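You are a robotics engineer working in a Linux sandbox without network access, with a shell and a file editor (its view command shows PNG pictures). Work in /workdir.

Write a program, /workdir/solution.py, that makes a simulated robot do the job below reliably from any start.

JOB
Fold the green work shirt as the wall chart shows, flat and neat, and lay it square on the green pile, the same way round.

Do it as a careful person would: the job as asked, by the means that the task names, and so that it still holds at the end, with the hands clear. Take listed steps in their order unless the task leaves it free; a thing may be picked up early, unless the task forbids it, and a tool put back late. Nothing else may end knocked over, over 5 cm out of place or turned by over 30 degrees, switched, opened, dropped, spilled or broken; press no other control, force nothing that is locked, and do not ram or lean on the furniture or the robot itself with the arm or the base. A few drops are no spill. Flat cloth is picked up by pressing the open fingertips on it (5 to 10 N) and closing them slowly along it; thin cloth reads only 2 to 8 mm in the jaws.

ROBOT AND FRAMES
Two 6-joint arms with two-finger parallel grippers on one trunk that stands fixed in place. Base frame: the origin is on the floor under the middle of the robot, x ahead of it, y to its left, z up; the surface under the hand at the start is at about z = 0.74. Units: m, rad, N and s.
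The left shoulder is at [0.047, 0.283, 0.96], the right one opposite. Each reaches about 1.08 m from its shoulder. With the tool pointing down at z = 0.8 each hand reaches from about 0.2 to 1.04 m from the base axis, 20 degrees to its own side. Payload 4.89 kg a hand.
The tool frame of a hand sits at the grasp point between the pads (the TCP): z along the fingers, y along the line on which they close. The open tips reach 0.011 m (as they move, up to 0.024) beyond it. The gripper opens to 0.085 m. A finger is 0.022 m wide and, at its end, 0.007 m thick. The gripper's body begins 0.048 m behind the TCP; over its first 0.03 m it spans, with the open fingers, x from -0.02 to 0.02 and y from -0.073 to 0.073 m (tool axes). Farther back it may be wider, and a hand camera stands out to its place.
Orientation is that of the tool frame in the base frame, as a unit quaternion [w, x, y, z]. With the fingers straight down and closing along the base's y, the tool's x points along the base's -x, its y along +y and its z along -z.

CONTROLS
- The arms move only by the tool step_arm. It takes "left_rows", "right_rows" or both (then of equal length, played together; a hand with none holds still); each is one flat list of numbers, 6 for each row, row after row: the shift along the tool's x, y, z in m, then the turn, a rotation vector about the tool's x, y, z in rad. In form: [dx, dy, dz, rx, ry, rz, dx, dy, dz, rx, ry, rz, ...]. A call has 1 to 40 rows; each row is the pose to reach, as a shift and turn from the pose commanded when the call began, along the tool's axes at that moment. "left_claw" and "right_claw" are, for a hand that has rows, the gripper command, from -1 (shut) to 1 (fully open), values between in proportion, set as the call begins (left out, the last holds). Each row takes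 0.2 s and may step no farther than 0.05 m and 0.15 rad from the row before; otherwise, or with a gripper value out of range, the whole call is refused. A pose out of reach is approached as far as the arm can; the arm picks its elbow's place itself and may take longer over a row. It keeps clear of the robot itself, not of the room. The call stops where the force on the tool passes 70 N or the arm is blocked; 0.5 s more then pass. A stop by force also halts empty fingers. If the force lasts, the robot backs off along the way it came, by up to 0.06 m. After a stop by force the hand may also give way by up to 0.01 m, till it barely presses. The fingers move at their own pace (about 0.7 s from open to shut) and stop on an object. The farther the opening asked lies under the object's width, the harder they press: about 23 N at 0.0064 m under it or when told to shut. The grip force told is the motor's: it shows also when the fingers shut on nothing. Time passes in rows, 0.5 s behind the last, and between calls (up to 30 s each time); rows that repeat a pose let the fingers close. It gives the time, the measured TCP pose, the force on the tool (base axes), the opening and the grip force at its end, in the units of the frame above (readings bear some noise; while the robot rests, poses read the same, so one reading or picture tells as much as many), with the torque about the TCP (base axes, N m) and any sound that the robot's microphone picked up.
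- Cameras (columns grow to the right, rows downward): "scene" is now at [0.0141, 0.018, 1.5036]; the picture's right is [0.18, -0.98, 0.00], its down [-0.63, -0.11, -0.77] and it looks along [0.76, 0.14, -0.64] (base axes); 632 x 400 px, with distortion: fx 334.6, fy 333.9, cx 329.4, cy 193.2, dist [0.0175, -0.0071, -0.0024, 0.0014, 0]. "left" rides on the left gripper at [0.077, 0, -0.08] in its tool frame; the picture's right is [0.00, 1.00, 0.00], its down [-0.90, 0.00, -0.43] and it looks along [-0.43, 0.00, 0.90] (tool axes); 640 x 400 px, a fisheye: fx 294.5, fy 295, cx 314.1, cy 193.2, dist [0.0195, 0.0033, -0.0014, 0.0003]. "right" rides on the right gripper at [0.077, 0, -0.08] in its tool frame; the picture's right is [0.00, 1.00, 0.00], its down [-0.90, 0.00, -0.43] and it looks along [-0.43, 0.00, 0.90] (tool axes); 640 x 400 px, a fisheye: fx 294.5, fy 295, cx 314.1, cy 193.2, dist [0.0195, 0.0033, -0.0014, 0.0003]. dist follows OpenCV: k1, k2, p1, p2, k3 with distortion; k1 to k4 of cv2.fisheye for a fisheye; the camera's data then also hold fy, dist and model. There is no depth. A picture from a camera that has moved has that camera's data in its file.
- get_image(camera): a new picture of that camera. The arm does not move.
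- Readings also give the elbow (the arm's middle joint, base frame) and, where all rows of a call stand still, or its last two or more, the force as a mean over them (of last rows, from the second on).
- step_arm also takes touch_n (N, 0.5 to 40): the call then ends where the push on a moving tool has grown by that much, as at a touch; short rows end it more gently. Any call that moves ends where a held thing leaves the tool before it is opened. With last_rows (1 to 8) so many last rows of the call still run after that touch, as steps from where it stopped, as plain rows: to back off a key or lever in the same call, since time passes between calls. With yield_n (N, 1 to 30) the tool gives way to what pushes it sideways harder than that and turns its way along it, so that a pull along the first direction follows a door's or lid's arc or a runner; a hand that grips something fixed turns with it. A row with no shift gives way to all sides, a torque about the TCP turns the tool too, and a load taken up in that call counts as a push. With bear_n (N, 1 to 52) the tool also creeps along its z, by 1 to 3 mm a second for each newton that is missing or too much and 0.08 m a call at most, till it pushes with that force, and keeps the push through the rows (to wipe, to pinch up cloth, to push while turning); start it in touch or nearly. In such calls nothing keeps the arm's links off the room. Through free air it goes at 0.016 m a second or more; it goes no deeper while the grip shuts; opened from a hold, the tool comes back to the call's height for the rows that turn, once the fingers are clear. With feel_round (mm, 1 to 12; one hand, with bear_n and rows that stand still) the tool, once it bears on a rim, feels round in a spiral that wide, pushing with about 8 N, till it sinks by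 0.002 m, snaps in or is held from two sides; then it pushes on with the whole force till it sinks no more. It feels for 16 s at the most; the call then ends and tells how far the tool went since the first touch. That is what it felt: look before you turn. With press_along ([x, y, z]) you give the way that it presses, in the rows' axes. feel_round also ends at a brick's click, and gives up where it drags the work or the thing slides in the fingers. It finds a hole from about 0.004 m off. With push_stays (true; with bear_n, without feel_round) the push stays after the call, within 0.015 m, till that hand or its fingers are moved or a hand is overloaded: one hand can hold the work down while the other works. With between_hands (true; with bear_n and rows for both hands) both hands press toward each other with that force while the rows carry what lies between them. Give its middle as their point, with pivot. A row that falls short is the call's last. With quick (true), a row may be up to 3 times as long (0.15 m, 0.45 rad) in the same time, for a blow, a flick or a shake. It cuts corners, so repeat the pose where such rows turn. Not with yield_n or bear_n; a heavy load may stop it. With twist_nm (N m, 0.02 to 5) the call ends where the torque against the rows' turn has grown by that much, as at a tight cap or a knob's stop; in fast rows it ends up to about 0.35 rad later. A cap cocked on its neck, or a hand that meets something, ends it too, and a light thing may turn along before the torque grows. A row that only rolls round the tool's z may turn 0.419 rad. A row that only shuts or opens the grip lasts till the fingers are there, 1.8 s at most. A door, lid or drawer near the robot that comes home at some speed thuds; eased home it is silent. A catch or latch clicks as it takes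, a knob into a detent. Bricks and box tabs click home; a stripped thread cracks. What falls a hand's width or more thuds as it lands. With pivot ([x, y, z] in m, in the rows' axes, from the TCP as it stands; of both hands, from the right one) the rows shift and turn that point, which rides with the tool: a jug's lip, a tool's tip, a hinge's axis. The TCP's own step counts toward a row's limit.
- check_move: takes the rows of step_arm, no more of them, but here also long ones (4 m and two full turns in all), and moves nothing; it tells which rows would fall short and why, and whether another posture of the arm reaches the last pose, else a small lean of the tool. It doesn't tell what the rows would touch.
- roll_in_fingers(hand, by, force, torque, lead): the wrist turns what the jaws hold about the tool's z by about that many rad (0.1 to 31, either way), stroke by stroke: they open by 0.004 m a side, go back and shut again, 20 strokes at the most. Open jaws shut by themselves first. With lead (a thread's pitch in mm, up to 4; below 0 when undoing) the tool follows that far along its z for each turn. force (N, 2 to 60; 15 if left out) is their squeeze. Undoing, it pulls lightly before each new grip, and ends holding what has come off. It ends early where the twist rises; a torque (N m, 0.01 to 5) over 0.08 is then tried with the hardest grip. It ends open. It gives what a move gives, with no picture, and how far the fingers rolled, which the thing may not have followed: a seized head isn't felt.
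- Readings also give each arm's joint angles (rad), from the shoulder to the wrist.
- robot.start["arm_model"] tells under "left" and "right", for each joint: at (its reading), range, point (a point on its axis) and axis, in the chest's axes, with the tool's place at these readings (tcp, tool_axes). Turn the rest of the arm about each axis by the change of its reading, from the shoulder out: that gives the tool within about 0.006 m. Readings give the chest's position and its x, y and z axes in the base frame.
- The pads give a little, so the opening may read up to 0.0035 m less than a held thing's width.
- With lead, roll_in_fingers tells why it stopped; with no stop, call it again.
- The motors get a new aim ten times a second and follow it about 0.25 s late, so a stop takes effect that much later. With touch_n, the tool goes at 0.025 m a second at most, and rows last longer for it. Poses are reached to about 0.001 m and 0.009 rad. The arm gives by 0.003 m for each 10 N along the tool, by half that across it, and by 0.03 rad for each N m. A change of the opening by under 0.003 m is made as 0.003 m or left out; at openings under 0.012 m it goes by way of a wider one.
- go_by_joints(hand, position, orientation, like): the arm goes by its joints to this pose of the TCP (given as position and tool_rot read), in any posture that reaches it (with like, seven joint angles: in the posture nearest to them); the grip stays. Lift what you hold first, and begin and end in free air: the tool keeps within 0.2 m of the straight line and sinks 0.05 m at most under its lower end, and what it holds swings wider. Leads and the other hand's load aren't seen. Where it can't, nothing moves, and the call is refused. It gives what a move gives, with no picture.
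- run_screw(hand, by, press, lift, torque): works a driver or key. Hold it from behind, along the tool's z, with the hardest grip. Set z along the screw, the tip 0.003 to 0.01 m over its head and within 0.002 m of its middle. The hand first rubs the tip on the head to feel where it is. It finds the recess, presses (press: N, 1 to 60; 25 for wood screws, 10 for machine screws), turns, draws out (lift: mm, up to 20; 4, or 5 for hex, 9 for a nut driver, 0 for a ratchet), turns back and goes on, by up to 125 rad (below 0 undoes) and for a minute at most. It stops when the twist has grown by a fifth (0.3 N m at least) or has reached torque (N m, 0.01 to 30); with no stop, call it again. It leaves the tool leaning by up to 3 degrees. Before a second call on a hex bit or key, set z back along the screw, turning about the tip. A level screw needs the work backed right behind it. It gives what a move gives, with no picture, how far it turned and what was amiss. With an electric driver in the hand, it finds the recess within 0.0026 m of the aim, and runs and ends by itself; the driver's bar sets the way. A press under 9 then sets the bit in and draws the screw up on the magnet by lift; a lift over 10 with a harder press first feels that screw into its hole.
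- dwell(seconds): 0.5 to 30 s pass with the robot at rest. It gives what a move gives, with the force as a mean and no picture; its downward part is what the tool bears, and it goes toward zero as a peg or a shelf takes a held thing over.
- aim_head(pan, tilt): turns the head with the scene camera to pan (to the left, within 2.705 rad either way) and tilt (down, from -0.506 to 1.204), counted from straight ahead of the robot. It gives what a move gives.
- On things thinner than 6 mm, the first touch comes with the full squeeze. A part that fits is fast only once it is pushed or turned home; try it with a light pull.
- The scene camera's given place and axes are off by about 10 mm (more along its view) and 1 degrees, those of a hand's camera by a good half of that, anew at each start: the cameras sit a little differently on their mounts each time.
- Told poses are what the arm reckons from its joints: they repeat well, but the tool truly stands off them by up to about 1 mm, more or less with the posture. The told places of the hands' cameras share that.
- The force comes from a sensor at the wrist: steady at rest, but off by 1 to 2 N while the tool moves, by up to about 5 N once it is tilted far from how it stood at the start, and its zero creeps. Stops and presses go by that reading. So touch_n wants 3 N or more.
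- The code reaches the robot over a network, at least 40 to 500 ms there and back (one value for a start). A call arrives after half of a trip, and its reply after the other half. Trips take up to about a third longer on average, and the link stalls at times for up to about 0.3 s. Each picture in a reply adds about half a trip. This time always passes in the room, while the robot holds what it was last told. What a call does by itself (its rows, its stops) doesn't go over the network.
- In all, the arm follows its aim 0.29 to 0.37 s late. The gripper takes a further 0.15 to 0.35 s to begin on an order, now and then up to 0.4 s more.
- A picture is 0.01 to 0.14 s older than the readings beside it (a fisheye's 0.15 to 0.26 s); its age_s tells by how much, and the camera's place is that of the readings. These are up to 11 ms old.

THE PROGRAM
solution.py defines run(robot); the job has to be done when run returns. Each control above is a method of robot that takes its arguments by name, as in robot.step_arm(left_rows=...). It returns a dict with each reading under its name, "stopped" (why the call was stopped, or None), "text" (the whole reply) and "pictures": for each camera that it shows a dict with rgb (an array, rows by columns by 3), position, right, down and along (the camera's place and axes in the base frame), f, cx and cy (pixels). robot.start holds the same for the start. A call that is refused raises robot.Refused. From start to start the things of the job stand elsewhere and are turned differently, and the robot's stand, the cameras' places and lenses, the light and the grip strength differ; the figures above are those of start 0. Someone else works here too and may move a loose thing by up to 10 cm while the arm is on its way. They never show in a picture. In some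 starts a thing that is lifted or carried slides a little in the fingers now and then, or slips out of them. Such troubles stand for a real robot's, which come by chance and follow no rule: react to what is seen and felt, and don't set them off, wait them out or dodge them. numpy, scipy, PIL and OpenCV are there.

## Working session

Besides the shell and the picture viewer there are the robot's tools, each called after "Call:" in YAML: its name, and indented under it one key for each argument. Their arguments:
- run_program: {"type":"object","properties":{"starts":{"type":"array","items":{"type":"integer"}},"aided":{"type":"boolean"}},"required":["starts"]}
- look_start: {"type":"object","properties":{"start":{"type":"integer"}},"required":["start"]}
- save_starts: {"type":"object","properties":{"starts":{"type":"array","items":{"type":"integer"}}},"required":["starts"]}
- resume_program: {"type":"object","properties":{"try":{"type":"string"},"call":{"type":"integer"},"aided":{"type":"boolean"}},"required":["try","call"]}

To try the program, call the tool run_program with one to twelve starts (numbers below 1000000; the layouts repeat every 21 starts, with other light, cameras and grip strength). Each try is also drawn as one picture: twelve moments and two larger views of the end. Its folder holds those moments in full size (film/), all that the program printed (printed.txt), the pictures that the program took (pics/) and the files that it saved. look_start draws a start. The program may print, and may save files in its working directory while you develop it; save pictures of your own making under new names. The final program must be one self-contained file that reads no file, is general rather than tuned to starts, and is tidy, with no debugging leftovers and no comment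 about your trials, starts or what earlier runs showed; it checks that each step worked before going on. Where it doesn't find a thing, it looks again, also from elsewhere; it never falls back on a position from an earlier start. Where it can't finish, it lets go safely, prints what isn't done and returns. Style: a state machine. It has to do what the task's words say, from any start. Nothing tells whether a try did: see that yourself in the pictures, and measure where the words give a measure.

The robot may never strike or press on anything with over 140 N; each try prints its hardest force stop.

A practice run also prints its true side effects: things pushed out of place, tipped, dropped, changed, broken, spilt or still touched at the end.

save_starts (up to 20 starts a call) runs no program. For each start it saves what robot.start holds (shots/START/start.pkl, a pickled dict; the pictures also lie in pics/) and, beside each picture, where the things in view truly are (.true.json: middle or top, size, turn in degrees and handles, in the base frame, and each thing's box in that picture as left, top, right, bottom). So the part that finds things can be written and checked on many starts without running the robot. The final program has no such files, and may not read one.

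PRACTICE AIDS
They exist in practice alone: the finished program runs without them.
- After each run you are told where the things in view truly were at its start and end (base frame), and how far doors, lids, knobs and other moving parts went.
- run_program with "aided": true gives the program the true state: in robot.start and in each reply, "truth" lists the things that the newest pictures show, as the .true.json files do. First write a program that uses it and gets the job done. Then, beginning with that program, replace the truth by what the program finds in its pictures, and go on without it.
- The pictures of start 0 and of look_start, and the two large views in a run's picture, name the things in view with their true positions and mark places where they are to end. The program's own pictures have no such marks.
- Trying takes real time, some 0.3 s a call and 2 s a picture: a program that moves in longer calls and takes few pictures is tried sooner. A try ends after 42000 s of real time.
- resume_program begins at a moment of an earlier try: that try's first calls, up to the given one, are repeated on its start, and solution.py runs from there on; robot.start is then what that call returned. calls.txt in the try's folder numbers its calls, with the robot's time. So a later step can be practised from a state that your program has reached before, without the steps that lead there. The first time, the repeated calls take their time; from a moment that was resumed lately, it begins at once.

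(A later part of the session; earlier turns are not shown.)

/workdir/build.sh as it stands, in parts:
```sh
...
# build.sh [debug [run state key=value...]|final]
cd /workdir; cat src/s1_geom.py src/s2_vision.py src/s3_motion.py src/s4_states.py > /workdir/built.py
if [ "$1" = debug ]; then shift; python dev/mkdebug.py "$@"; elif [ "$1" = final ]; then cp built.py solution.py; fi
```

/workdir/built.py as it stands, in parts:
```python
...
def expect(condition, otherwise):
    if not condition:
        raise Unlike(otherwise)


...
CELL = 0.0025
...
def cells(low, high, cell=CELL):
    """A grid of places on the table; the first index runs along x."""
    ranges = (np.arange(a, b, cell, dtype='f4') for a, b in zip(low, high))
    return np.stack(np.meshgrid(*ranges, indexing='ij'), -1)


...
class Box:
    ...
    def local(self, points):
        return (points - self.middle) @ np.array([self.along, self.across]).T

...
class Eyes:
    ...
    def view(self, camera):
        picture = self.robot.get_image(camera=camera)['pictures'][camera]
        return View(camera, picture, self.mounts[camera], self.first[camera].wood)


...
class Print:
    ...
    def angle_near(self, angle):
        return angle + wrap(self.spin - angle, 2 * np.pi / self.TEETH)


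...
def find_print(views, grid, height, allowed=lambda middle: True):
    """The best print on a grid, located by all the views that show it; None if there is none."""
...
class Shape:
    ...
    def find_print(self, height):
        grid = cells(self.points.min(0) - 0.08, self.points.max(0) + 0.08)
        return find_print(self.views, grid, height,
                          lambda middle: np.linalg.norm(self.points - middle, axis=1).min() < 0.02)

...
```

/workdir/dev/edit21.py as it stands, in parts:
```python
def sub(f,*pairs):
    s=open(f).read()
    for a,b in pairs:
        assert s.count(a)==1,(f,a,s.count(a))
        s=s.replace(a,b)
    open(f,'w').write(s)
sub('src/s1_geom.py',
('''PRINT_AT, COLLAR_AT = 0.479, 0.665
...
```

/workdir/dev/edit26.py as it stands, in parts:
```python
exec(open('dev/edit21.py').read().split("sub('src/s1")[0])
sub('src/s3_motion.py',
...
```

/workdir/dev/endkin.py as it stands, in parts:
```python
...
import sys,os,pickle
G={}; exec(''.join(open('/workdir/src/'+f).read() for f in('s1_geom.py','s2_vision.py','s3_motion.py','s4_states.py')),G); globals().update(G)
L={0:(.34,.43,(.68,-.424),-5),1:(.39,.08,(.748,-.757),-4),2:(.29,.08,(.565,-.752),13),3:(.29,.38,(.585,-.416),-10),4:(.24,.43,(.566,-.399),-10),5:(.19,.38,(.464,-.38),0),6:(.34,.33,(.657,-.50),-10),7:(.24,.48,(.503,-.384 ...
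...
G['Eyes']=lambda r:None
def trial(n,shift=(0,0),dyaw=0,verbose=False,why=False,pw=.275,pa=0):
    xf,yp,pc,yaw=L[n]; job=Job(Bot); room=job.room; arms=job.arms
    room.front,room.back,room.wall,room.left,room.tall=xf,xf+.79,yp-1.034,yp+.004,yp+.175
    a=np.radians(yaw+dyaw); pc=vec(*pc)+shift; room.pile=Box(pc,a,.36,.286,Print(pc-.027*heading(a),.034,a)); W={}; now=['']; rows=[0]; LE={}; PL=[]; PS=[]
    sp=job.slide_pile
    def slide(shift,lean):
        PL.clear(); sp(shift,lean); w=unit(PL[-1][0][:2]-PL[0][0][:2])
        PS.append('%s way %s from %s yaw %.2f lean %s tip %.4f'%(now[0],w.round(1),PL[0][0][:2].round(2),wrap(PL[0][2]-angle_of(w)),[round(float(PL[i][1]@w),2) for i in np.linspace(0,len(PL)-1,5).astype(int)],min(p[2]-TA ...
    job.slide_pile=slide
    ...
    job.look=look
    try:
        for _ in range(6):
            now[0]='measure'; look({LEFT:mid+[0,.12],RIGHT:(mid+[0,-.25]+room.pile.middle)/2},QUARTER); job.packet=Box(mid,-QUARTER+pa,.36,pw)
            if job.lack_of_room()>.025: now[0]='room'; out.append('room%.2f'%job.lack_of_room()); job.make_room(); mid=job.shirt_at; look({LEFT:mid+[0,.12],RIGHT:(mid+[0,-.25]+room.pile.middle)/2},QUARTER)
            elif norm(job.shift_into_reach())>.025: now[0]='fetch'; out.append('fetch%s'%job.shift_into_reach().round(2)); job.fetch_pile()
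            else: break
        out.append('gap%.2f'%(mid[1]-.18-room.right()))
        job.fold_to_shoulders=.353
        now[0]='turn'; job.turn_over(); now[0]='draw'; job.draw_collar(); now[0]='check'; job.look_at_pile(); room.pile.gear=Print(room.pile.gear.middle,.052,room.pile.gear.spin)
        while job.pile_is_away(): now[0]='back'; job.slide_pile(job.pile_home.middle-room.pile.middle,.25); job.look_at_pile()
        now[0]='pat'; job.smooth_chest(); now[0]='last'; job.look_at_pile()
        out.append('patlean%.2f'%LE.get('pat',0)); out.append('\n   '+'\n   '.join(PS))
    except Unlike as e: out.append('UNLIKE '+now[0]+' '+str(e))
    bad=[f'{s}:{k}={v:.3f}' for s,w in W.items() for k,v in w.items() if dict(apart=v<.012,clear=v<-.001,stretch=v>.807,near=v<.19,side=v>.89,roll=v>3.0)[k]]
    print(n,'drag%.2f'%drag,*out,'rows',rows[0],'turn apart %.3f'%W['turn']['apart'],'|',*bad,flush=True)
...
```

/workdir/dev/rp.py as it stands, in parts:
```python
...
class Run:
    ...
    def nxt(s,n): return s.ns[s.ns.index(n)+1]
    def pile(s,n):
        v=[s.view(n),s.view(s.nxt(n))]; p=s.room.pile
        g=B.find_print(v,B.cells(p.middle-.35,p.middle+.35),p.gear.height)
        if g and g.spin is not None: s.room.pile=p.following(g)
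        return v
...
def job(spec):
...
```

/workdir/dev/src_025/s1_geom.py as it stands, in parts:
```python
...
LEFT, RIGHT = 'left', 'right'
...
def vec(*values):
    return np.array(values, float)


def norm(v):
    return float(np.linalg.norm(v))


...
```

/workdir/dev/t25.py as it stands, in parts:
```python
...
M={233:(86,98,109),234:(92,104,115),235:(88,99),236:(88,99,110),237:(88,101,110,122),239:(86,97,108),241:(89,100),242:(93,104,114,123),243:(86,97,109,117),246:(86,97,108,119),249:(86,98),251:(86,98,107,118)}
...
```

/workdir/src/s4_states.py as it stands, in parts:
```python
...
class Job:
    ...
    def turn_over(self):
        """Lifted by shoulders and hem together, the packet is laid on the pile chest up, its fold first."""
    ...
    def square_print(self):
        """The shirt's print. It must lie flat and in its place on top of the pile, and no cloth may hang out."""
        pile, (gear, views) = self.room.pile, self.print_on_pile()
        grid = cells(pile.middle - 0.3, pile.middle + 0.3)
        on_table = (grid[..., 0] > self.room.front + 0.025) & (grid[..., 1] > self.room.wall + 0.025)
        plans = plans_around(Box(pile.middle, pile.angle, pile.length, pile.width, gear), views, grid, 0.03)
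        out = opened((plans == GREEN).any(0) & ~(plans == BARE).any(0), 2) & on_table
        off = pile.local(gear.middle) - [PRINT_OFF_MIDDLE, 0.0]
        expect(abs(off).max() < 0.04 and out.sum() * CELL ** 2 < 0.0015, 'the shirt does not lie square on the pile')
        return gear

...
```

```bash
cd /workdir/dev; sed -i 's/job.fold_to_shoulders=.353/job.fold_to_shoulders=fts/; s/pw=.275,pa=0)/pw=.275,pa=0,fts=.353)/' endkin.py
(python endkin.py "range(21)" "dict(fts=.335)" > /tmp/k335.txt &  python endkin.py "range(21)" "dict(fts=.355)" > /tmp/k355.txt; wait)
for f in /tmp/k335.txt /tmp/k355.txt; do echo $f; grep -o "UNLIKE.*\|rows.*" $f | cat -n; done
```

```text
/tmp/k335.txt
     1	rows 338 turn apart 0.049 | hem:clear=-0.013 fetch:clear=-0.006
     2	rows 408 turn apart 0.024 |
     3	rows 317 turn apart 0.024 | turn:clear=-0.017
     4	rows 334 turn apart 0.042 |
     5	rows 226 turn apart 0.027 | hem:stretch=0.807
     6	rows 228 turn apart 0.020 |
     7	rows 409 turn apart 0.038 |
     8	rows 227 turn apart 0.022 | hem:stretch=0.807
     9	rows 301 turn apart 0.033 |
    10	rows 406 turn apart 0.020 | turn:clear=-0.001
    11	rows 229 turn apart 0.028 |
    12	rows 372 turn apart 0.020 | turn:clear=-0.002
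    13	rows 378 turn apart 0.026 | back:near=0.189
    14	rows 230 turn apart 0.029 | turn:clear=-0.003
    15	rows 230 turn apart 0.023 |
    16	rows 348 turn apart 0.049 |
    17	rows 302 turn apart 0.026 | fetch:clear=-0.004
    18	rows 231 turn apart 0.025 | turn:clear=-0.007
    19	rows 226 turn apart 0.030 | hem:clear=-0.013
    20	rows 306 turn apart 0.032 |
    21	rows 305 turn apart 0.026 |
/tmp/k355.txt
     1	rows 338 turn apart 0.054 | hem:clear=-0.013 fetch:clear=-0.006
     2	rows 408 turn apart 0.027 |
     3	rows 317 turn apart 0.019 | turn:clear=-0.015
     4	rows 334 turn apart 0.047 |
     5	rows 226 turn apart 0.035 | hem:stretch=0.807
     6	rows 228 turn apart 0.027 |
     7	rows 409 turn apart 0.047 |
     8	rows 229 turn apart 0.030 | hem:stretch=0.807
     9	rows 301 turn apart 0.041 |
    10	rows 406 turn apart 0.027 | turn:clear=-0.001
    11	rows 229 turn apart 0.036 |
    12	rows 372 turn apart 0.027 | turn:clear=-0.002
    13	rows 378 turn apart 0.034 | back:near=0.189
    14	rows 231 turn apart 0.037 | turn:clear=-0.003
    15	rows 230 turn apart 0.023 |
    16	rows 348 turn apart 0.051 |
    17	rows 302 turn apart 0.039 | fetch:clear=-0.004
    18	rows 231 turn apart 0.032 | turn:clear=-0.007
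    19	rows 226 turn apart 0.038 | hem:clear=-0.013
    20	rows 306 turn apart 0.039 |
    21	rows 305 turn apart 0.039 |
```

```bash
cd /workdir/dev; cat > cmp26.py <<'EOF'
"""hand paths of turn_over: new source against the tested ones"""
def load(d):
    G={}; exec(''.join(open(d+'/'+f).read() for f in('s1_geom.py','s2_vision.py','s3_motion.py','s4_states.py')),G); return G
import numpy as np
def path(d,fts):
    G=load(d); LEFT,RIGHT,vec=G['LEFT'],G['RIGHT'],G['vec']
    class Bot:
        start={h+k:v for h,y in((LEFT,.24),(RIGHT,-.2)) for k,v in(('_position',vec(.5,y,1.1)),('_tool_rot',[0,0,1,0]))}
    G['Eyes']=lambda r:None; job=G['Job'](Bot); room=job.room
    room.front,room.back,room.wall,room.left,room.tall=.24,1.03,-.6,.43,.6
    pc=vec(.56,-.4); room.pile=G['Box'](pc,-.1,.36,.286,G['Print'](pc,.034,-.1))
    job.packet=G['Box'](vec(.52,.0),-np.pi/2,.36,.275); job.fold_to_shoulders=fts; S=[]
    job.arms.pinch=lambda g,*a,**k:S.append(g); job.arms.move=lambda s,*a,**k:S.extend(s)
    job.turn_over()
    return {h:np.array([np.r_[s[h].position,s[h].yaw,s[h].lean] for s in S]) for h in(LEFT,RIGHT)},{h:job.arms.strokes[h][0][0] for h in(LEFT,RIGHT)}
np.set_printoptions(linewidth=200,suppress=True)
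for fts in(.335,.345,.355):
    n,ns=path('../src',fts); a,as_=path('src_025',fts); b,bs=path('src_023',fts)
    for h,o,os_,name in(('right',a,as_,'025'),('left',b,bs,'023/024')):
        print(fts,h,'vs',name,'mm',(np.linalg.norm((n[h]-o[h])[:,:3],axis=1)*1000).round(),'turn',abs(n[h]-o[h])[:,3:].max().round(3),'stroke mm',(np.linalg.norm(ns[h]-os_[h])*1000).round())
    print('   hands apart',(np.linalg.norm((n['left']-n['right'])[:,:3],axis=1)*1000).round())
EOF
python cmp26.py; cat l25.py | head -30; cat t25.py | head -30
```

```text
0.335 right vs 025 mm [ 0.  0. 25. 20.  0.  0.  0.  0.  0.  0.] turn 0.0 stroke mm 0.0
0.335 left vs 023/024 mm [ 8.  8. 13. 12.  3.  3.  2.  3.  4.  4.] turn 0.02 stroke mm 3.0
   hands apart [221. 226. 226. 226. 227. 226. 226. 225. 226. 226.]
0.345 right vs 025 mm [ 0.  0. 11.  9.  0.  0.  0.  0.  0.  0.] turn 0.0 stroke mm 0.0
0.345 left vs 023/024 mm [ 2.  2. 16. 13.  7.  7.  6.  7.  8.  7.] turn 0.02 stroke mm 7.0
   hands apart [220. 225. 225. 225. 225. 225. 225. 225. 225. 225.]
0.355 right vs 025 mm [0. 0. 3. 2. 0. 0. 0. 0. 0. 0.] turn 0.0 stroke mm 0.0
0.355 left vs 023/024 mm [ 3.  3. 15. 13.  3.  3.  4.  3.  3.  4.] turn 0.02 stroke mm 3.0
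   hands apart [219. 224. 224. 224. 224. 224. 224. 224. 224. 224.]
from t25 import *
class Bot:
    class Refused(Exception): pass
    start={h+k:v for h,y in(('left',.24),('right',-.2)) for k,v in(('_position',B.vec(.5,y,1.15)),('_tool_rot',[0,0,1,0]),('_gripper_width',.005),('_wrist_force',[0,0,5.]))}
    start['time']=0
def lean(n):
    R=Run('025_start%d'%n)
    for m in M[n][1:-1]: R.pile(m)
    v,sh,P,rims,ws=packet(R,M[n][-1]); E=B.Eyes; B.Eyes=lambda r:None; job=B.Job(Bot); B.Eyes=E
    job.room=job.arms.room=R.room; arms=job.arms; arms.yaw={'left':-1.57,'right':1.57}; pile=R.room.pile; job.packet=P; job.fold_to_shoulders=np.mean(rims); T=[]
    def play(track,opening=None,**feel):
        for i in range(len(next(iter(track.values())))):
            for h in track: arms.position[h],arms.yaw[h],arms.lean[h]=track[h][i]
            T.append({h:(arms.position[h].copy(),arms.lean[h].copy(),arms.yaw[h]) for h in B.HANDS})
    arms.play=play; arms.read_pose=lambda *a,**k:None; arms.measured=lambda h:(arms.position[h],arms.frame(h))
    job.turn_over(); k=len(T); arms.let_go(B.HANDS)
    f=lambda t,h:'(%.0f %.0f z%.0f | %.2f %.2f)'%(*(pile.local(t[h][0][:2])*1000),(t[h][0][2]-B.TABLE-job.pile_top)*1000,t[h][1]@pile.along,t[h][1]@pile.across)
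    e=min(range(k,len(T)),key=lambda i:T[i]['left'][0][2])
    return '%d L end %s stroke %s rows %d  R end %s stroke %s'%(n,f(T[k-1],'left'),f(T[e],'left'),e-k-2,f(T[k-1],'right'),f(T[e],'right'))
def back():
    R=Run('025_start251'); print('home',R.room.pile.middle.round(3),'%.1f'%np.degrees(R.room.pile.angle),'gear',R.room.pile.gear.middle.round(3),R.room.pile.gear.height)
    for m in M[251][1:]: R.pile(m)
    p=R.room.pile; print('slid',p.middle.round(3),'%.1f'%np.degrees(p.angle),p.gear.middle.round(3),round(p.gear.spin,2))
    for m in(133,142):
        v=[R.view(m),R.view(m+1)]; g=B.find_print(v,B.cells(p.middle-.3,p.middle+.3),p.gear.height+.02); print(m,'print',g.middle.round(3),'local',p.local(g.middle).round(3),'h %.3f'%g.height,g.spin)
    p.gear=g
    for m in(150,158,166,173,181,189,196,257):
        R.pile(m); p=R.room.pile; print(m,p.middle.round(3),'%.1f'%np.degrees(p.angle),p.gear.middle.round(3),'%.3f'%p.gear.height,round(p.gear.spin,2))
if __name__=='__main__':
    from multiprocessing import Pool
from rp import *
M={233:(86,98,109),234:(92,104,115),235:(88,99),236:(88,99,110),237:(88,101,110,122),239:(86,97,108),241:(89,100),242:(93,104,114,123),243:(86,97,109,117),246:(86,97,108,119),249:(86,98),251:(86,98,107,118)}
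A={233:124,234:129,235:115,236:125,237:137,239:122,241:115,242:138,243:130,246:133,249:112,251:133}
def one(n):
    R=Run('025_start%d'%n)
    for m in M[n][1:-1]: R.pile(m)
    v,sh,P,rims,ws=packet(R,M[n][-1]); f=np.mean(rims); pile=R.room.pile
    print(n,'rims',np.round(rims,3),'widths',np.round(ws,3),'pile',pile.middle.round(3),'%.0f'%np.degrees(pile.angle),'span %.3f'%B.span(B.LEFT,pile.at(.18,.11)),flush=True)
    im,p=draw(v[0],P,.008,1000,(-.2,.22),.16)
    for sg in(-1,1):
        y=sg*(P.width/2-B.SIDE_INSET)
        for x in(f-.093-.18-.007,f-.008-.18): cv2.rectangle(im,p(x,y-.011),p(x+.007,y+.011),(255,0,0),1)
    im=np.ascontiguousarray(np.rot90(im))
    Q=B.Box(pile.middle,pile.angle,.36,.286); b=np.ascontiguousarray(np.rot90(draw(R.view(R.nxt(A[n])),Q,.045,1000,(-.2,.22),.16)[0]))
    cv2.putText(im,str(n),(4,16),0,.6,(255,255,255),2); return np.hstack([im,b])
if __name__=='__main__':
    from multiprocessing import Pool
    sheet(Pool(2).map(one,eval(sys.argv[1])),2)
```

```bash
cd /workdir/dev; sed "s#/workdir/src/#/workdir/dev/src_025/#" endkin.py > /tmp/endkin_old.py; python /tmp/endkin_old.py "range(21)" "dict(fts=.335)" > /tmp/o335.txt; paste <(grep -o "UNLIKE.*\|rows.*" /tmp/o335.txt | awk '{printf "%-78s\n",$0}') <(grep -o "UNLIKE.*\|rows.*" /tmp/k335.txt) | cat -n
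```

```text
     1	rows 335 turn apart 0.049 | hem:clear=-0.013 fetch:clear=-0.006               	rows 338 turn apart 0.049 | hem:clear=-0.013 fetch:clear=-0.006
     2	rows 405 turn apart 0.021 |                                                   	rows 408 turn apart 0.024 |
     3	rows 313 turn apart 0.026 | turn:clear=-0.022                                 	rows 317 turn apart 0.024 | turn:clear=-0.017
     4	rows 331 turn apart 0.051 |                                                   	rows 334 turn apart 0.042 |
     5	rows 223 turn apart 0.041 | hem:stretch=0.807                                 	rows 226 turn apart 0.027 | hem:stretch=0.807
     6	rows 225 turn apart 0.029 |                                                   	rows 228 turn apart 0.020 |
     7	rows 406 turn apart 0.049 |                                                   	rows 409 turn apart 0.038 |
     8	rows 224 turn apart 0.031 | hem:stretch=0.807                                 	rows 227 turn apart 0.022 | hem:stretch=0.807
     9	rows 298 turn apart 0.047 |                                                   	rows 301 turn apart 0.033 |
    10	rows 403 turn apart 0.023 | turn:clear=-0.005                                 	rows 406 turn apart 0.020 | turn:clear=-0.001
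    11	rows 226 turn apart 0.042 |                                                   	rows 229 turn apart 0.028 |
    12	rows 369 turn apart 0.035 | turn:clear=-0.002                                 	rows 372 turn apart 0.020 | turn:clear=-0.002
    13	rows 375 turn apart 0.035 | back:near=0.189                                   	rows 378 turn apart 0.026 | back:near=0.189
    14	rows 228 turn apart 0.038 | turn:clear=-0.006                                 	rows 230 turn apart 0.029 | turn:clear=-0.003
    15	rows 227 turn apart 0.031 |                                                   	rows 230 turn apart 0.023 |
    16	rows 345 turn apart 0.050 |                                                   	rows 348 turn apart 0.049 |
    17	rows 299 turn apart 0.040 | fetch:clear=-0.004                                	rows 302 turn apart 0.026 | fetch:clear=-0.004
    18	rows 229 turn apart 0.035 | turn:clear=-0.002                                 	rows 231 turn apart 0.025 | turn:clear=-0.007
    19	rows 223 turn apart 0.044 | hem:clear=-0.013                                  	rows 226 turn apart 0.030 | hem:clear=-0.013
    20	rows 303 turn apart 0.044 |                                                   	rows 306 turn apart 0.032 |
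    21	rows 304 turn apart 0.040 |                                                   	rows 305 turn apart 0.026 |
```

```bash
cd /workdir/dev; cat > off26.py <<'EOF'
"""square_print's offsets, replayed against the pile as the program knew it"""
from t25 import *
def one(n):
    R=Run('025_start%d'%n)
    for m in M[n][1:]: R.pile(m)
    p=R.room.pile; top=p.gear.height; out=[]
    later=[m for m,f in zip(R.ns,R.files) if m>M[n][-1]+3 and f.endswith('left')][:2]
    for m in later:
        v=[R.view(m),R.view(R.nxt(m))]; g=B.find_print(v,B.cells(p.middle-.3,p.middle+.3),top+.02)
        if not g or g.spin is None: out.append('%d none'%m); continue
        off=p.local(g.middle)-[B.PRINT_OFF_MIDDLE,0]; out.append('%d off %4.0f %4.0f turn %5.2f'%(m,*(off*1000),g.angle_near(p.angle)-p.angle))
    return '%d '%n+' | '.join(out)
if __name__=='__main__':
    from multiprocessing import Pool
    print('\n'.join(Pool(2).map(one,list(M))))
EOF
time python off26.py
```

```text
233 124 off   -9   16 turn -0.02 | 132 off   -5   15 turn -0.02
234 129 off   -7    8 turn -0.04 | 137 off    0   10 turn -0.02
235 115 off   22    7 turn -0.13 | 118 off   22    7 turn -0.13
236 125 off   -3   -6 turn -0.01 | 133 off    2   -5 turn  0.01
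237 137 off    1    2 turn -0.03 | 145 off    3    2 turn -0.02
239 122 off  -17    3 turn -0.03 | 130 off   -6    4 turn -0.02
241 115 off  -13    2 turn  0.03 | 123 off   -4   -0 turn  0.02
242 138 off    2    6 turn -0.03 | 146 off    2    6 turn -0.03
243 130 off  -11    9 turn -0.02 | 138 off   -3    8 turn -0.02
246 133 off  -26   -2 turn -0.02 | 139 off  -18   -0 turn -0.00
249 112 off  -11   10 turn -0.08 | 119 off   -1   12 turn -0.05
251 133 off  -17  -43 turn -0.09 | 142 off   11  -37 turn -0.04
real	0m2.849s
user	0m4.434s
sys	0m0.658s
```

```bash
cd /workdir; python - <<'EOF'
exec(open('dev/edit21.py').read().split("sub('src/s1")[0])
sub('src/s4_states.py',
('''        expect(abs(off).max() < 0.04 and out.sum() * CELL ** 2 < 0.0015, 'the shirt does not lie square on the pile')
''','''        expect((abs(off) < [0.04, 0.03]).all() and out.sum() * CELL ** 2 < 0.0015,
               'the shirt does not lie square on the pile')
'''))
EOF
cd dev; cat > l26.py <<'EOF'
from l25 import *
from multiprocessing import Pool
print('\n'.join(Pool(2).map(lean,list(M))))
EOF
cat src_025/s1_geom.py src_025/s2_vision.py src_025/s3_motion.py src_025/s4_states.py > ../built.py; echo TESTED; python l26.py; ../build.sh; echo NEW; python l26.py
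```

```text
TESTED
233 L end (73 114 z35 | -0.43 -0.42) stroke (172 114 z23 | 0.02 -0.48) rows 2  R end (73 -114 z35 | -0.60 0.01) stroke (172 -114 z23 | -0.12 0.03)
234 L end (87 116 z37 | -0.12 -0.21) stroke (186 116 z25 | 0.22 -0.29) rows 2  R end (87 -116 z37 | -0.70 -0.00) stroke (186 -116 z25 | -0.12 -0.02)
235 L end (87 118 z37 | -0.00 -0.36) stroke (186 118 z25 | 0.38 -0.46) rows 2  R end (87 -118 z37 | -0.46 -0.38) stroke (186 -118 z25 | -0.00 -0.36)
236 L end (89 121 z37 | -0.46 -0.14) stroke (188 121 z25 | -0.04 -0.11) rows 2  R end (89 -121 z37 | -0.60 0.01) stroke (188 -121 z25 | -0.12 0.00)
237 L end (91 114 z38 | -0.04 -0.36) stroke (190 114 z26 | 0.46 -0.39) rows 2  R end (91 -114 z38 | -0.48 -0.04) stroke (190 -114 z26 | -0.12 -0.01)
239 L end (82 117 z36 | -0.26 -0.25) stroke (181 117 z24 | 0.08 -0.35) rows 2  R end (82 -117 z36 | -0.70 0.00) stroke (181 -117 z24 | -0.12 -0.01)
241 L end (85 118 z37 | -0.54 -0.25) stroke (184 118 z25 | -0.13 -0.20) rows 2  R end (85 -118 z37 | -0.70 0.00) stroke (184 -118 z25 | -0.12 -0.03)
242 L end (72 121 z35 | -0.36 -0.31) stroke (171 121 z23 | -0.02 -0.36) rows 2  R end (72 -121 z35 | -0.60 -0.02) stroke (171 -121 z23 | -0.12 0.03)
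243 L end (78 116 z36 | -0.26 -0.40) stroke (177 116 z24 | 0.20 -0.30) rows 2  R end (78 -116 z36 | -0.70 0.00) stroke (177 -116 z24 | -0.12 -0.01)
246 L end (69 115 z35 | -0.28 -0.39) stroke (168 115 z23 | 0.15 -0.19) rows 2  R end (69 -115 z35 | -0.60 -0.00) stroke (168 -115 z23 | -0.12 -0.00)
249 L end (86 114 z37 | -0.28 -0.39) stroke (185 114 z25 | 0.18 -0.31) rows 2  R end (86 -114 z37 | -0.60 -0.00) stroke (185 -114 z25 | -0.12 -0.00)
251 L end (77 122 z36 | -0.35 -0.33) stroke (176 122 z24 | 0.11 -0.21) rows 2  R end (77 -122 z36 | -0.70 0.00) stroke (176 -122 z24 | -0.12 0.02)
NEW
233 L end (94 114 z38 | -0.48 -0.54) stroke (172 114 z26 | 0.02 -0.48) rows 2  R end (73 -114 z35 | -0.60 0.01) stroke (172 -114 z23 | -0.12 0.03)
234 L end (94 116 z38 | -0.23 -0.42) stroke (186 116 z26 | 0.22 -0.29) rows 2  R end (87 -116 z37 | -0.70 -0.00) stroke (186 -116 z25 | -0.12 -0.02)
235 L end (94 118 z38 | -0.07 -0.47) stroke (186 118 z26 | 0.38 -0.46) rows 2  R end (87 -118 z37 | -0.46 -0.38) stroke (186 -118 z25 | -0.00 -0.36)
236 L end (94 121 z38 | -0.53 -0.29) stroke (188 121 z26 | -0.04 -0.11) rows 2  R end (89 -121 z37 | -0.60 0.01) stroke (188 -121 z25 | -0.12 0.00)
237 L end (94 114 z38 | -0.04 -0.36) stroke (190 114 z26 | 0.46 -0.39) rows 2  R end (91 -114 z38 | -0.48 -0.04) stroke (190 -114 z26 | -0.12 -0.01)
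239 L end (94 117 z38 | -0.26 -0.40) stroke (181 117 z26 | 0.08 -0.35) rows 2  R end (82 -117 z36 | -0.70 0.00) stroke (181 -117 z24 | -0.12 -0.01)
241 L end (94 118 z38 | -0.54 -0.25) stroke (184 118 z26 | -0.13 -0.20) rows 2  R end (85 -118 z37 | -0.70 0.00) stroke (184 -118 z25 | -0.12 -0.03)
242 L end (94 121 z38 | -0.41 -0.44) stroke (171 121 z26 | -0.02 -0.36) rows 2  R end (72 -121 z35 | -0.60 -0.02) stroke (171 -121 z23 | -0.12 0.03)
243 L end (94 116 z38 | -0.16 -0.32) stroke (177 116 z26 | 0.20 -0.30) rows 2  R end (78 -116 z36 | -0.70 0.00) stroke (177 -116 z24 | -0.12 -0.01)
246 L end (94 115 z38 | -0.18 -0.31) stroke (168 115 z26 | 0.15 -0.19) rows 2  R end (69 -115 z35 | -0.60 -0.00) stroke (168 -115 z23 | -0.12 -0.00)
249 L end (94 114 z38 | -0.28 -0.39) stroke (185 114 z26 | 0.18 -0.31) rows 2  R end (86 -114 z37 | -0.60 -0.00) stroke (185 -114 z25 | -0.12 -0.00)
251 L end (94 122 z38 | -0.35 -0.33) stroke (176 122 z26 | 0.11 -0.21) rows 2  R end (77 -122 z36 | -0.70 0.00) stroke (176 -122 z24 | -0.12 0.02)
```

```bash
cd /workdir/sim; sed -n 1,60p go.py
```

```text
"""go.py starts [key=value ...]: run the sources in my simulator. begin=/until= state names, every= film period, view="""
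import sys,time,subprocess,traceback,io,contextlib,copy
from world import *
STATES='survey take_heap take_any take_packet take_tail pinch_tail lay_diagonal take_collar hand_over take_hem lay_half_folded take_second_corner hang_by_hem swap_hands take_shoulder lay_face_down smooth_first_side fold_second_side fold_hem_up measure_packet make_room fetch_pile turn_over draw_collar smooth_chest look_over check return_pile clear_up'.split()
TAB=(-.222,.016)
class Until(BaseException): pass
def freeze(o,G):
    if type(o).__name__ in G and isinstance(G[type(o).__name__],type) and type(o).__module__=='builtins' or type(o).__name__ in('Box','Print','Room','Arms','Eyes','View','Job','Hold','Aim'):
        return ('__obj__',type(o).__name__,{k:freeze(v,G) for k,v in o.__dict__.items() if k not in('robot','room','shape') and not callable(v)})
    if type(o) is dict: return {k:freeze(v,G) for k,v in o.items()}
    return o
def thaw(o,G):
    if isinstance(o,tuple) and len(o)==3 and isinstance(o[0],str) and o[0]=='__obj__':
        x=G[o[1]].__new__(G[o[1]]); x.__dict__.update({k:thaw(v,G) for k,v in o[2].items()}); return x
    if type(o) is dict: return {k:thaw(v,G) for k,v in o.items()}
    return o
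def folds(s):
    c=s.c; x=c.x[:,:2]; uv=c.uv; out=[]
    a,b=c.at(0,.36),c.at(0,.62); up=unit(x[b]-x[a]); ac=left_of(up)
    for y in(.03,.2,.36,.5,.6):
        k=np.where(abs(uv[:,1]-y)<.012)[0]; r=x[k]@ac; out.append('%.0f..%.0f(%.0f)'%(uv[k[r.argmin()],0]*1000,uv[k[r.argmax()],0]*1000,np.ptp(r)*1000))
    t=x@up; return ' '.join(out)+' len %.0f top %.0f'%(np.ptp(t)*1000,(c.x[:,2].max()-.74)*1000)
def trial(n,cheat=True,slips=(),seed=None,par={},over={},verbose=True,film=True,mut=.5,begin=None,until=None,every=0,view='top',zoom=1.6,tag='',skip=0,lax=True,debug=False):
    G={}; exec(compile(''.join(open('/workdir/src/'+f).read() for f in('s1_geom.py','s2_vision.py','s3_motion.py','s4_states.py')),'/workdir/built.py','exec'),G); G.update(over)
    if debug:
        os.chdir('/tmp'); G={}; exec(compile(open('/workdir/solution.py').read(),'/workdir/solution.py','exec'),G); lax=False
    if lax:
        def expect(c,m):
            if not c:
                print('       UNLIKE',m)
                if not any(k in m for k in('width','one side in','first side','shoulders do')): raise G['Unlike'](m)
        G['expect']=expect
    out='/tmp/sim%d%s'%(n,tag); os.makedirs(out,exist_ok=True); s=Sim(n,out=out,seed=seed,par=par,mut=mut); J=G['Job']; job=J(s); log=[]
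    if begin:
        sd,jd,rd=pickle.load(open(f'{out}/{begin}.pkl','rb')); s.__dict__.update(sd); s.film=[]; s.warn=[]; job.__dict__.update(thaw(jd,G).__dict__); job.room=job.arms.room=thaw(rd,G); job.arms.robot=job.eyes.robot=s
        s.par.update(par); s.mut=mut; s.boxes()
    s.slips=list(slips); t00=s.t
    def centre(): x=s.c.x[:,:3]; return (x.max(0)+x.min(0))/2
    if every:
        tick=s.tick; nxt=[s.t+skip]
        def tk():
            tick()
            if s.t>=nxt[0] and s.quiet<5:
                nxt[0]=s.t+every
                for v in view.split(','): s.snap(log[-1],v,at=centre(),zoom=zoom)
        s.tick=tk
    def wrapstate(name):
        f=getattr(J,name)
        def g(self,*a):
            if name not in log and name!=begin and name!='survey' and not debug:
                pickle.dump(({k:v for k,v in s.__dict__.items() if not callable(v) and k not in('film','ray','wood','start')},freeze(job,G),freeze(job.room,G)),open(f'{out}/{name}.pkl','wb'))
            if verbose: print('%6.1f %s'%(s.t,name),folds(s) if name in('smooth_first_side','fold_second_side','fold_hem_up','turn_over') else s.score() if name=='check' else '')
            if name==until and log: raise Until
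            log.append(name)
            try: return f(self,*a)
            finally:
                if film and not every and name not in('survey','take_heap'): s.snap(name)
        g.__name__=name; setattr(J,name,g)
    for name in STATES:
        if hasattr(J,name): wrapstate(name)
```

```bash
cd /workdir/sim; sed -n 60,100p go.py; (time timeout 540 python go.py 4 film=0) 2>&1 | tail -40
```

```text
        if hasattr(J,name): wrapstate(name)
    if begin: J.survey=lambda self:getattr(self,begin)
    ld=J.lay_doubled; J.lay_doubled=lambda self,least:ld(self,least*.9)
    st=G['Arms'].stretch; fresh=[1] if begin and begin not in('take_heap','lay_half_folded') else []
    def stretch(self,most):
        if cheat and log[-1]=='lay_half_folded' and not fresh:
            fresh.append(1); s.cheating=False; c=s.c; a,b=vec(*TAB),vec(0,.50); c.w[:]=1; c.v[:]=0
            pl,pr=[s.pose[h][0]+s.pose[h][1][:,2]*.018 for h in HANDS]; e=unit(b-a); t=(c.uv-a)@e/norm(b-a); r=(c.uv-a)@left_of(e)
            E=pr-pl; N=unit(np.cross([0,0,1],E)); c.x[:,:3]=pl+t[:,None]*E+np.outer(r*.6,N)+np.outer(-.8*abs(r)-.10*np.sin(np.pi*np.clip(t,0,1)),[0,0,1]); c.p[:]=c.x
            for h,uv in((LEFT,a),(RIGHT,b)):
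                k=np.where(np.linalg.norm(c.uv-uv,axis=1)<.018)[0]; p,R=s.pose[h]; c.w[k]=0; q=(c.x[k,:3]-p)@R
                s.grip[h]=dict(k=k,fixed=q); s.minw[h]=s.wid[h]=.004
            t0=s.t
            for d,T in((400,.3),(60,.6),(15,1.),(3,.5)): c.damp=d; s.quiet=-200; s.idle(T)
            s.quiet=0; s.t=t0
        if cheat and log[-1]=='hang_by_hem' and all(s.grip.values()):
            c=s.c; us={h:c.uv[s.grip[h]['k']].mean(0) for h in HANDS}
            if all(abs(u[0])>.19 and u[1]<.05 for u in us.values()):
                a,b=[vec(np.sign(us[h][0])*.232,.006) for h in HANDS]; c.w[:]=1; c.v[:]=0
                pl,pr=[s.pose[h][0]+s.pose[h][1][:,2]*.015 for h in HANDS]; t=(c.uv[:,0]-a[0])/(b[0]-a[0]); E=pr-pl; N=unit(np.cross([0,0,1],E)); sg=s.rg.choice([-1,1])
                c.x[:,:3]=pl+t[:,None]*E+np.outer(-(c.uv[:,1]-.006),[0,0,1])+np.outer(sg*.08*np.sin(np.pi*np.clip(t,-.2,1.2)),N); c.p[:]=c.x
                for h,uv in((LEFT,a),(RIGHT,b)):
                    k=np.array([c.at(*uv)]); p,R=s.pose[h]; c.w[k]=0; s.grip[h]=dict(k=k,fixed=vec(0,0,.015)[None])
                t0=s.t
                for d,T in((400,.3),(60,.6),(15,1.),(3,.5)): c.damp=d; s.quiet=-200; s.idle(T)
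                s.quiet=0; s.t=t0
        r=st(self,most)
        if verbose: print('       stretch %.3f'%r,{h:s.c.uv[s.grip[h]['k']].mean(0).round(3) for h in HANDS if s.grip[h]})
        if film and not every and log[-1]!='lay_half_folded': s.snap('stretch','front')
        return r
    G['Arms'].stretch=stretch
    if cheat and not fresh:
        close=s.close; done=set(); s.cheating=True
        def cl(h):
            if log[-1]=='take_heap' and h not in done and not fresh:
                done.add(h); c=s.c; p,R=s.pose[h]; k=np.argsort(np.linalg.norm(c.x[:,:3]-p,axis=1))[:3] if h==RIGHT else np.array([c.at(*TAB)])
                s.grip[h]=dict(k=k,fixed=(c.x[k,:3]-p)@R*.3+[0,0,.012]); c.w[k]=0; s.minw[h]=.004
            else: close(h)
        s.close=cl
    t=time.time()
    try:
   0.0 survey 
   8.2 take_heap 
  16.1 lay_half_folded 
       stretch 0.517 {'left': array([-0.226,  0.024]), 'right': array([0.   , 0.499])}
  27.3 take_second_corner 
  41.0 hang_by_hem 
       stretch 0.457 {'left': array([-0.238,  0.   ]), 'right': array([0.238, 0.   ])}
  56.4 take_shoulder 
  70.0 lay_face_down 
       stretch 0.599 {'left': array([-0.238,  0.   ]), 'right': array([-0.137,  0.612])}
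  85.1 smooth_first_side -190..238(420) -190..238(411) -142..238(376) -142..360(486) -119..238(346) len 614 top 85
       UNLIKE the first side is not folded in
 101.8 fold_second_side -190..238(424) -190..238(394) -142..238(369) -142..360(484) -142..238(340) len 653 top 56
       UNLIKE the shirt does not lie face down with one side in
 121.1 fold_hem_up -190..71(241) -190..71(251) -166..95(248) -142..119(251) -119..166(226) len 645 top 71
 139.1 measure_packet 
       UNLIKE the shoulders do not lie flat
 147.3 turn_over -190..71(172) -190..95(224) -166..119(264) -142..119(255) -119..166(230) len 324 top 76
 166.9 draw_collar 
 182.8 check BAD up=1 size 284x294 fill 0.79 edges(n,f,r,l) [-19. -41. -19.  13.] yaw 4.3 collar 9 bump 37 t=183 rub 0.0 home [0. 0.]
 185.9 return_pile 
 185.9 smooth_chest 
 227.6 look_over 
Done: the shirt lies folded on the pile.
room [-0.    -0.01   0.02   0.004  0.174] pile [0. 0.] 0.002
4 look_over BAD up=1 size 284x294 fill 0.79 edges(n,f,r,l) [-19. -41. -19.  13.] yaw 4.3 collar 9 bump 37 t=232 rub 0.0 home [0. 0.] wall 24 ['overstretch 2 @137.2', 'overstretch 3 @138.0', 'left presses hard @153.7']

real	0m24.839s
user	0m24.636s
sys	0m0.448s
```

```bash
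cd /workdir/sim; grep -n "presses hard" -B6 -A2 world.py | cut -c1-260; sed "s#/workdir/src/#/workdir/dev/src_025/#" go.py > go_old.py; for n in 4 11 6 2; do (timeout 130 python go_old.py $n film=0 tag="'o'" 2>&1 | tail -3 | grep -v ^room | sed 's/^/TESTED /' > /tmp/a.txt) & timeout 130 python go.py $n film=0 2>&1 | tail -3 | grep -v ^room | sed 's/^/NEW    /' > /tmp/b.txt; wait; cat /tmp/a.txt /tmp/b.txt; done
```

```text
169-                s.tick()
170-                if touch_n and (max(s.press(h,s.cmd[h]) for h in rows)>touch_n or s.pull()>touch_n-1.5): stop='touch'; break
171-            if i==0 and not any(r[0].any() and abs(r[0]).max()>1e-6 for r in rows.values()) and any(h+'_claw' in k for h in rows):
172-                while any(abs(s.wid[h]-max(s.goal[h],s.minw[h]))>1e-6 for h in rows): s.tick()
173-            s.check()
174-            for h in rows:
175:                if s.press(h)>30: s.say(f'{h} presses hard')
176-            if s.lost: stop='the held thing left the tool'
177-            if stop: break
TESTED Done: the shirt lies folded on the pile.
TESTED 4 look_over BAD up=1 size 231x276 fill 0.88 edges(n,f,r,l) [ -26. -103.  -18.    9.] yaw 3.9 collar -7 bump 41 t=231 rub 0.0 home [0. 0.] wall 27 ['overstretch 2 @137.2', 'overstretch 3 @138.0']
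NEW    Done: the shirt lies folded on the pile.
NEW    4 look_over BAD up=1 size 284x294 fill 0.79 edges(n,f,r,l) [-19. -41. -19.  13.] yaw 4.3 collar 9 bump 37 t=232 rub 0.0 home [0. 0.] wall 27 ['overstretch 2 @137.2', 'overstretch 3 @138.0', 'left presses hard @153.7']
TESTED Done: the shirt lies folded on the pile.
TESTED 11 look_over BAD up=1 size 234x285 fill 0.94 edges(n,f,r,l) [-56. -69.  -6.   5.] yaw 6.0 collar -34 bump 38 t=290 rub 0.001 home [0.003 0.003] wall 27 []
NEW    Not done: putting the pile back in its place.
NEW    11 return_pile BAD up=1 size 266x284 fill 0.92 edges(n,f,r,l) [-54. -40.  -1.   0.] yaw 2.1 collar -36 bump 54 t=248 rub 0.001 home [0.003 0.003] wall 29 []
TESTED Done: the shirt lies folded on the pile.
TESTED 6 look_over BAD up=1 size 244x272 fill 0.93 edges(n,f,r,l) [-59. -54. -16.   2.] yaw 8.6 collar 8 bump 49 t=305 rub 0.0 home [0.003 0.002] wall 29 ['overstretch 2 @137.6']
NEW    Done: the shirt lies folded on the pile.
NEW    6 look_over BAD up=1 size 244x285 fill 0.89 edges(n,f,r,l) [-53. -65.   9.  -1.] yaw 11.6 collar 5 bump 45 t=305 rub 0.0 home [0.003 0.002] wall 31 ['overstretch 2 @137.6']
TESTED Done: the shirt lies folded on the pile.
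TESTED 2 look_over BAD up=1 size 229x285 fill 0.90 edges(n,f,r,l) [-31. -73.  -7.  10.] yaw 10.0 collar -31 bump 44 t=281 rub 0.004 home [-0.001  0.005] wall 29 ['right presses hard @174.7']
NEW    Not done: folding the shirt onto the pile.
NEW    2 return_pile BAD up=1 size 175x370 fill 0.74 edges(n,f,r,l) [-163.  115. -518.  552.] yaw -146.0 collar 516 bump 66 t=628 rub 0.004 home [-0.001  0.005] wall 102 ['right presses hard @174.6', 'left presses hard @177.1']
```

```bash
cd /workdir/sim; (timeout 200 python go.py 11 film=0 > /tmp/a.txt 2>&1) & timeout 200 python go.py 2 film=0 > /tmp/b.txt 2>&1; wait; sed -n '/measure_packet/,$p' /tmp/a.txt | cut -c1-200; echo ======; sed -n '/measure_packet/,$p' /tmp/b.txt | cut -c1-200 | head -40; grep -n "def press" -A14 world.py | cut -c1-240
```

```text
 142.0 measure_packet 
 150.3 fetch_pile 
 162.5 measure_packet 
 166.6 fetch_pile 
 175.2 measure_packet 
       UNLIKE the shoulders do not lie flat
 178.3 turn_over -166..166(222) -166..95(244) -166..95(258) -166..95(261) -166..119(265) len 330 top 70
 197.0 draw_collar 
 204.8 check BAD up=1 size 266x281 fill 0.91 edges(n,f,r,l) [-52. -40.  -4.   0.] yaw 2.6 collar -35 bump 53 t=205 rub 0.001 home [-0.161  0.145]
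       UNLIKE the shirt does not lie square on the pile
check: the shirt does not lie square on the pile
 207.3 check BAD up=1 size 266x281 fill 0.91 edges(n,f,r,l) [-52. -40.  -4.   0.] yaw 2.6 collar -35 bump 53 t=207 rub 0.001 home [-0.161  0.145]
       UNLIKE the shirt does not lie square on the pile
check: the shirt does not lie square on the pile
 209.8 check BAD up=1 size 266x281 fill 0.91 edges(n,f,r,l) [-52. -40.  -4.   0.] yaw 2.6 collar -35 bump 53 t=210 rub 0.001 home [-0.161  0.145]
       UNLIKE the shirt does not lie square on the pile
check: the shirt does not lie square on the pile
 212.5 clear_up 
 216.3 return_pile 
 232.6 return_pile 
 245.3 return_pile 
       UNLIKE the side of the pile is out of reach
return_pile: the side of the pile is out of reach
Not done: folding the shirt onto the pile.
Not done: putting the pile back in its place.
room [-0.    -0.01   0.02   0.002  0.172] pile [ 0.025 -0.024] 0.058
11 return_pile BAD up=1 size 266x284 fill 0.92 edges(n,f,r,l) [-54. -40.  -1.   0.] yaw 2.1 collar -36 bump 54 t=248 rub 0.001 home [0.003 0.003] wall 26 []
======
 145.6 measure_packet 
 153.9 fetch_pile 
 166.1 measure_packet 
       UNLIKE the shoulders do not lie flat
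 170.2 turn_over -190..119(199) -214..71(225) -190..71(234) -166..95(261) -166..95(261) len 311 top 72
turn_over: the right hand did not catch the cloth
 176.3 measure_packet 
       UNLIKE the shoulders do not lie flat
 184.0 turn_over -190..119(191) -214..71(224) -190..71(237) -190..95(262) -166..95(260) len 306 top 66
turn_over: the left hand did not catch the cloth
 190.0 measure_packet 
       UNLIKE the shoulders do not lie flat
 197.7 turn_over -190..119(191) -214..71(224) -190..71(237) -190..95(262) -166..95(260) len 306 top 66
 215.9 draw_collar 
       UNLIKE the chest does not lie flat on top
draw_collar: the chest does not lie flat on top
 223.9 draw_collar 
       UNLIKE the chest does not lie flat on top
draw_collar: the chest does not lie flat on top
 226.4 draw_collar 
       UNLIKE the chest does not lie flat on top
draw_collar: the chest does not lie flat on top
 229.1 clear_up 
 232.9 return_pile 
 249.2 return_pile 
 249.2 take_packet 
 256.7 take_tail 
 275.0 pinch_tail 
 283.0 take_tail 
 303.5 pinch_tail 
 311.6 take_tail 
 329.5 pinch_tail 
 337.2 take_tail 
 355.1 pinch_tail 
 363.4 take_tail 
 381.4 pinch_tail 
 390.8 take_tail 
 408.8 pinch_tail 
pinch_tail: the right hand did not catch the cloth
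 417.1 pinch_tail 
68:    def press(s,h,pose=None):
69-        p,R=pose or s.pose[h]; F=0
70-        for sg in(-1,1):
71-            t=p+R@[0,sg*(s.wid[h]/2+.003),.024-.013*(s.wid[h]/.085)**2]; g=s.ground(t)
72-            if t[2]<g+.04 and not s.grip[h]:
73-                k=(np.hypot(*(s.c.x[:,:2]-t[:2]).T)<.015)&(s.c.x[:,2]<g+.16); lay=[]
74-                for u in s.c.uv[k]:
75-                    if all(norm(u-v)>.032 for v in lay): lay.append(u)
76-                g+=min(len(lay)*.0028,.02)
77-            F=max(F,(g-t[2])/.0003)
78-        return F
79-    def close(s,h):
80-        p,R=s.pose[h]; c=s.c; a=s.wid[h]/2+.003; tip=p+R@[0,0,.024-.013*(s.wid[h]/.085)**2]; F=s.press(h)
81-        if F>1:
82-            ey=unit(R[:,1]*[1,1,0]); ex=np.cross(ey,[0,0,-1]); Q=np.c_[ex,ey,[0,0,1]]; tip[2]=s.ground(tip); l=(c.x[:,:3]-tip)@Q
```

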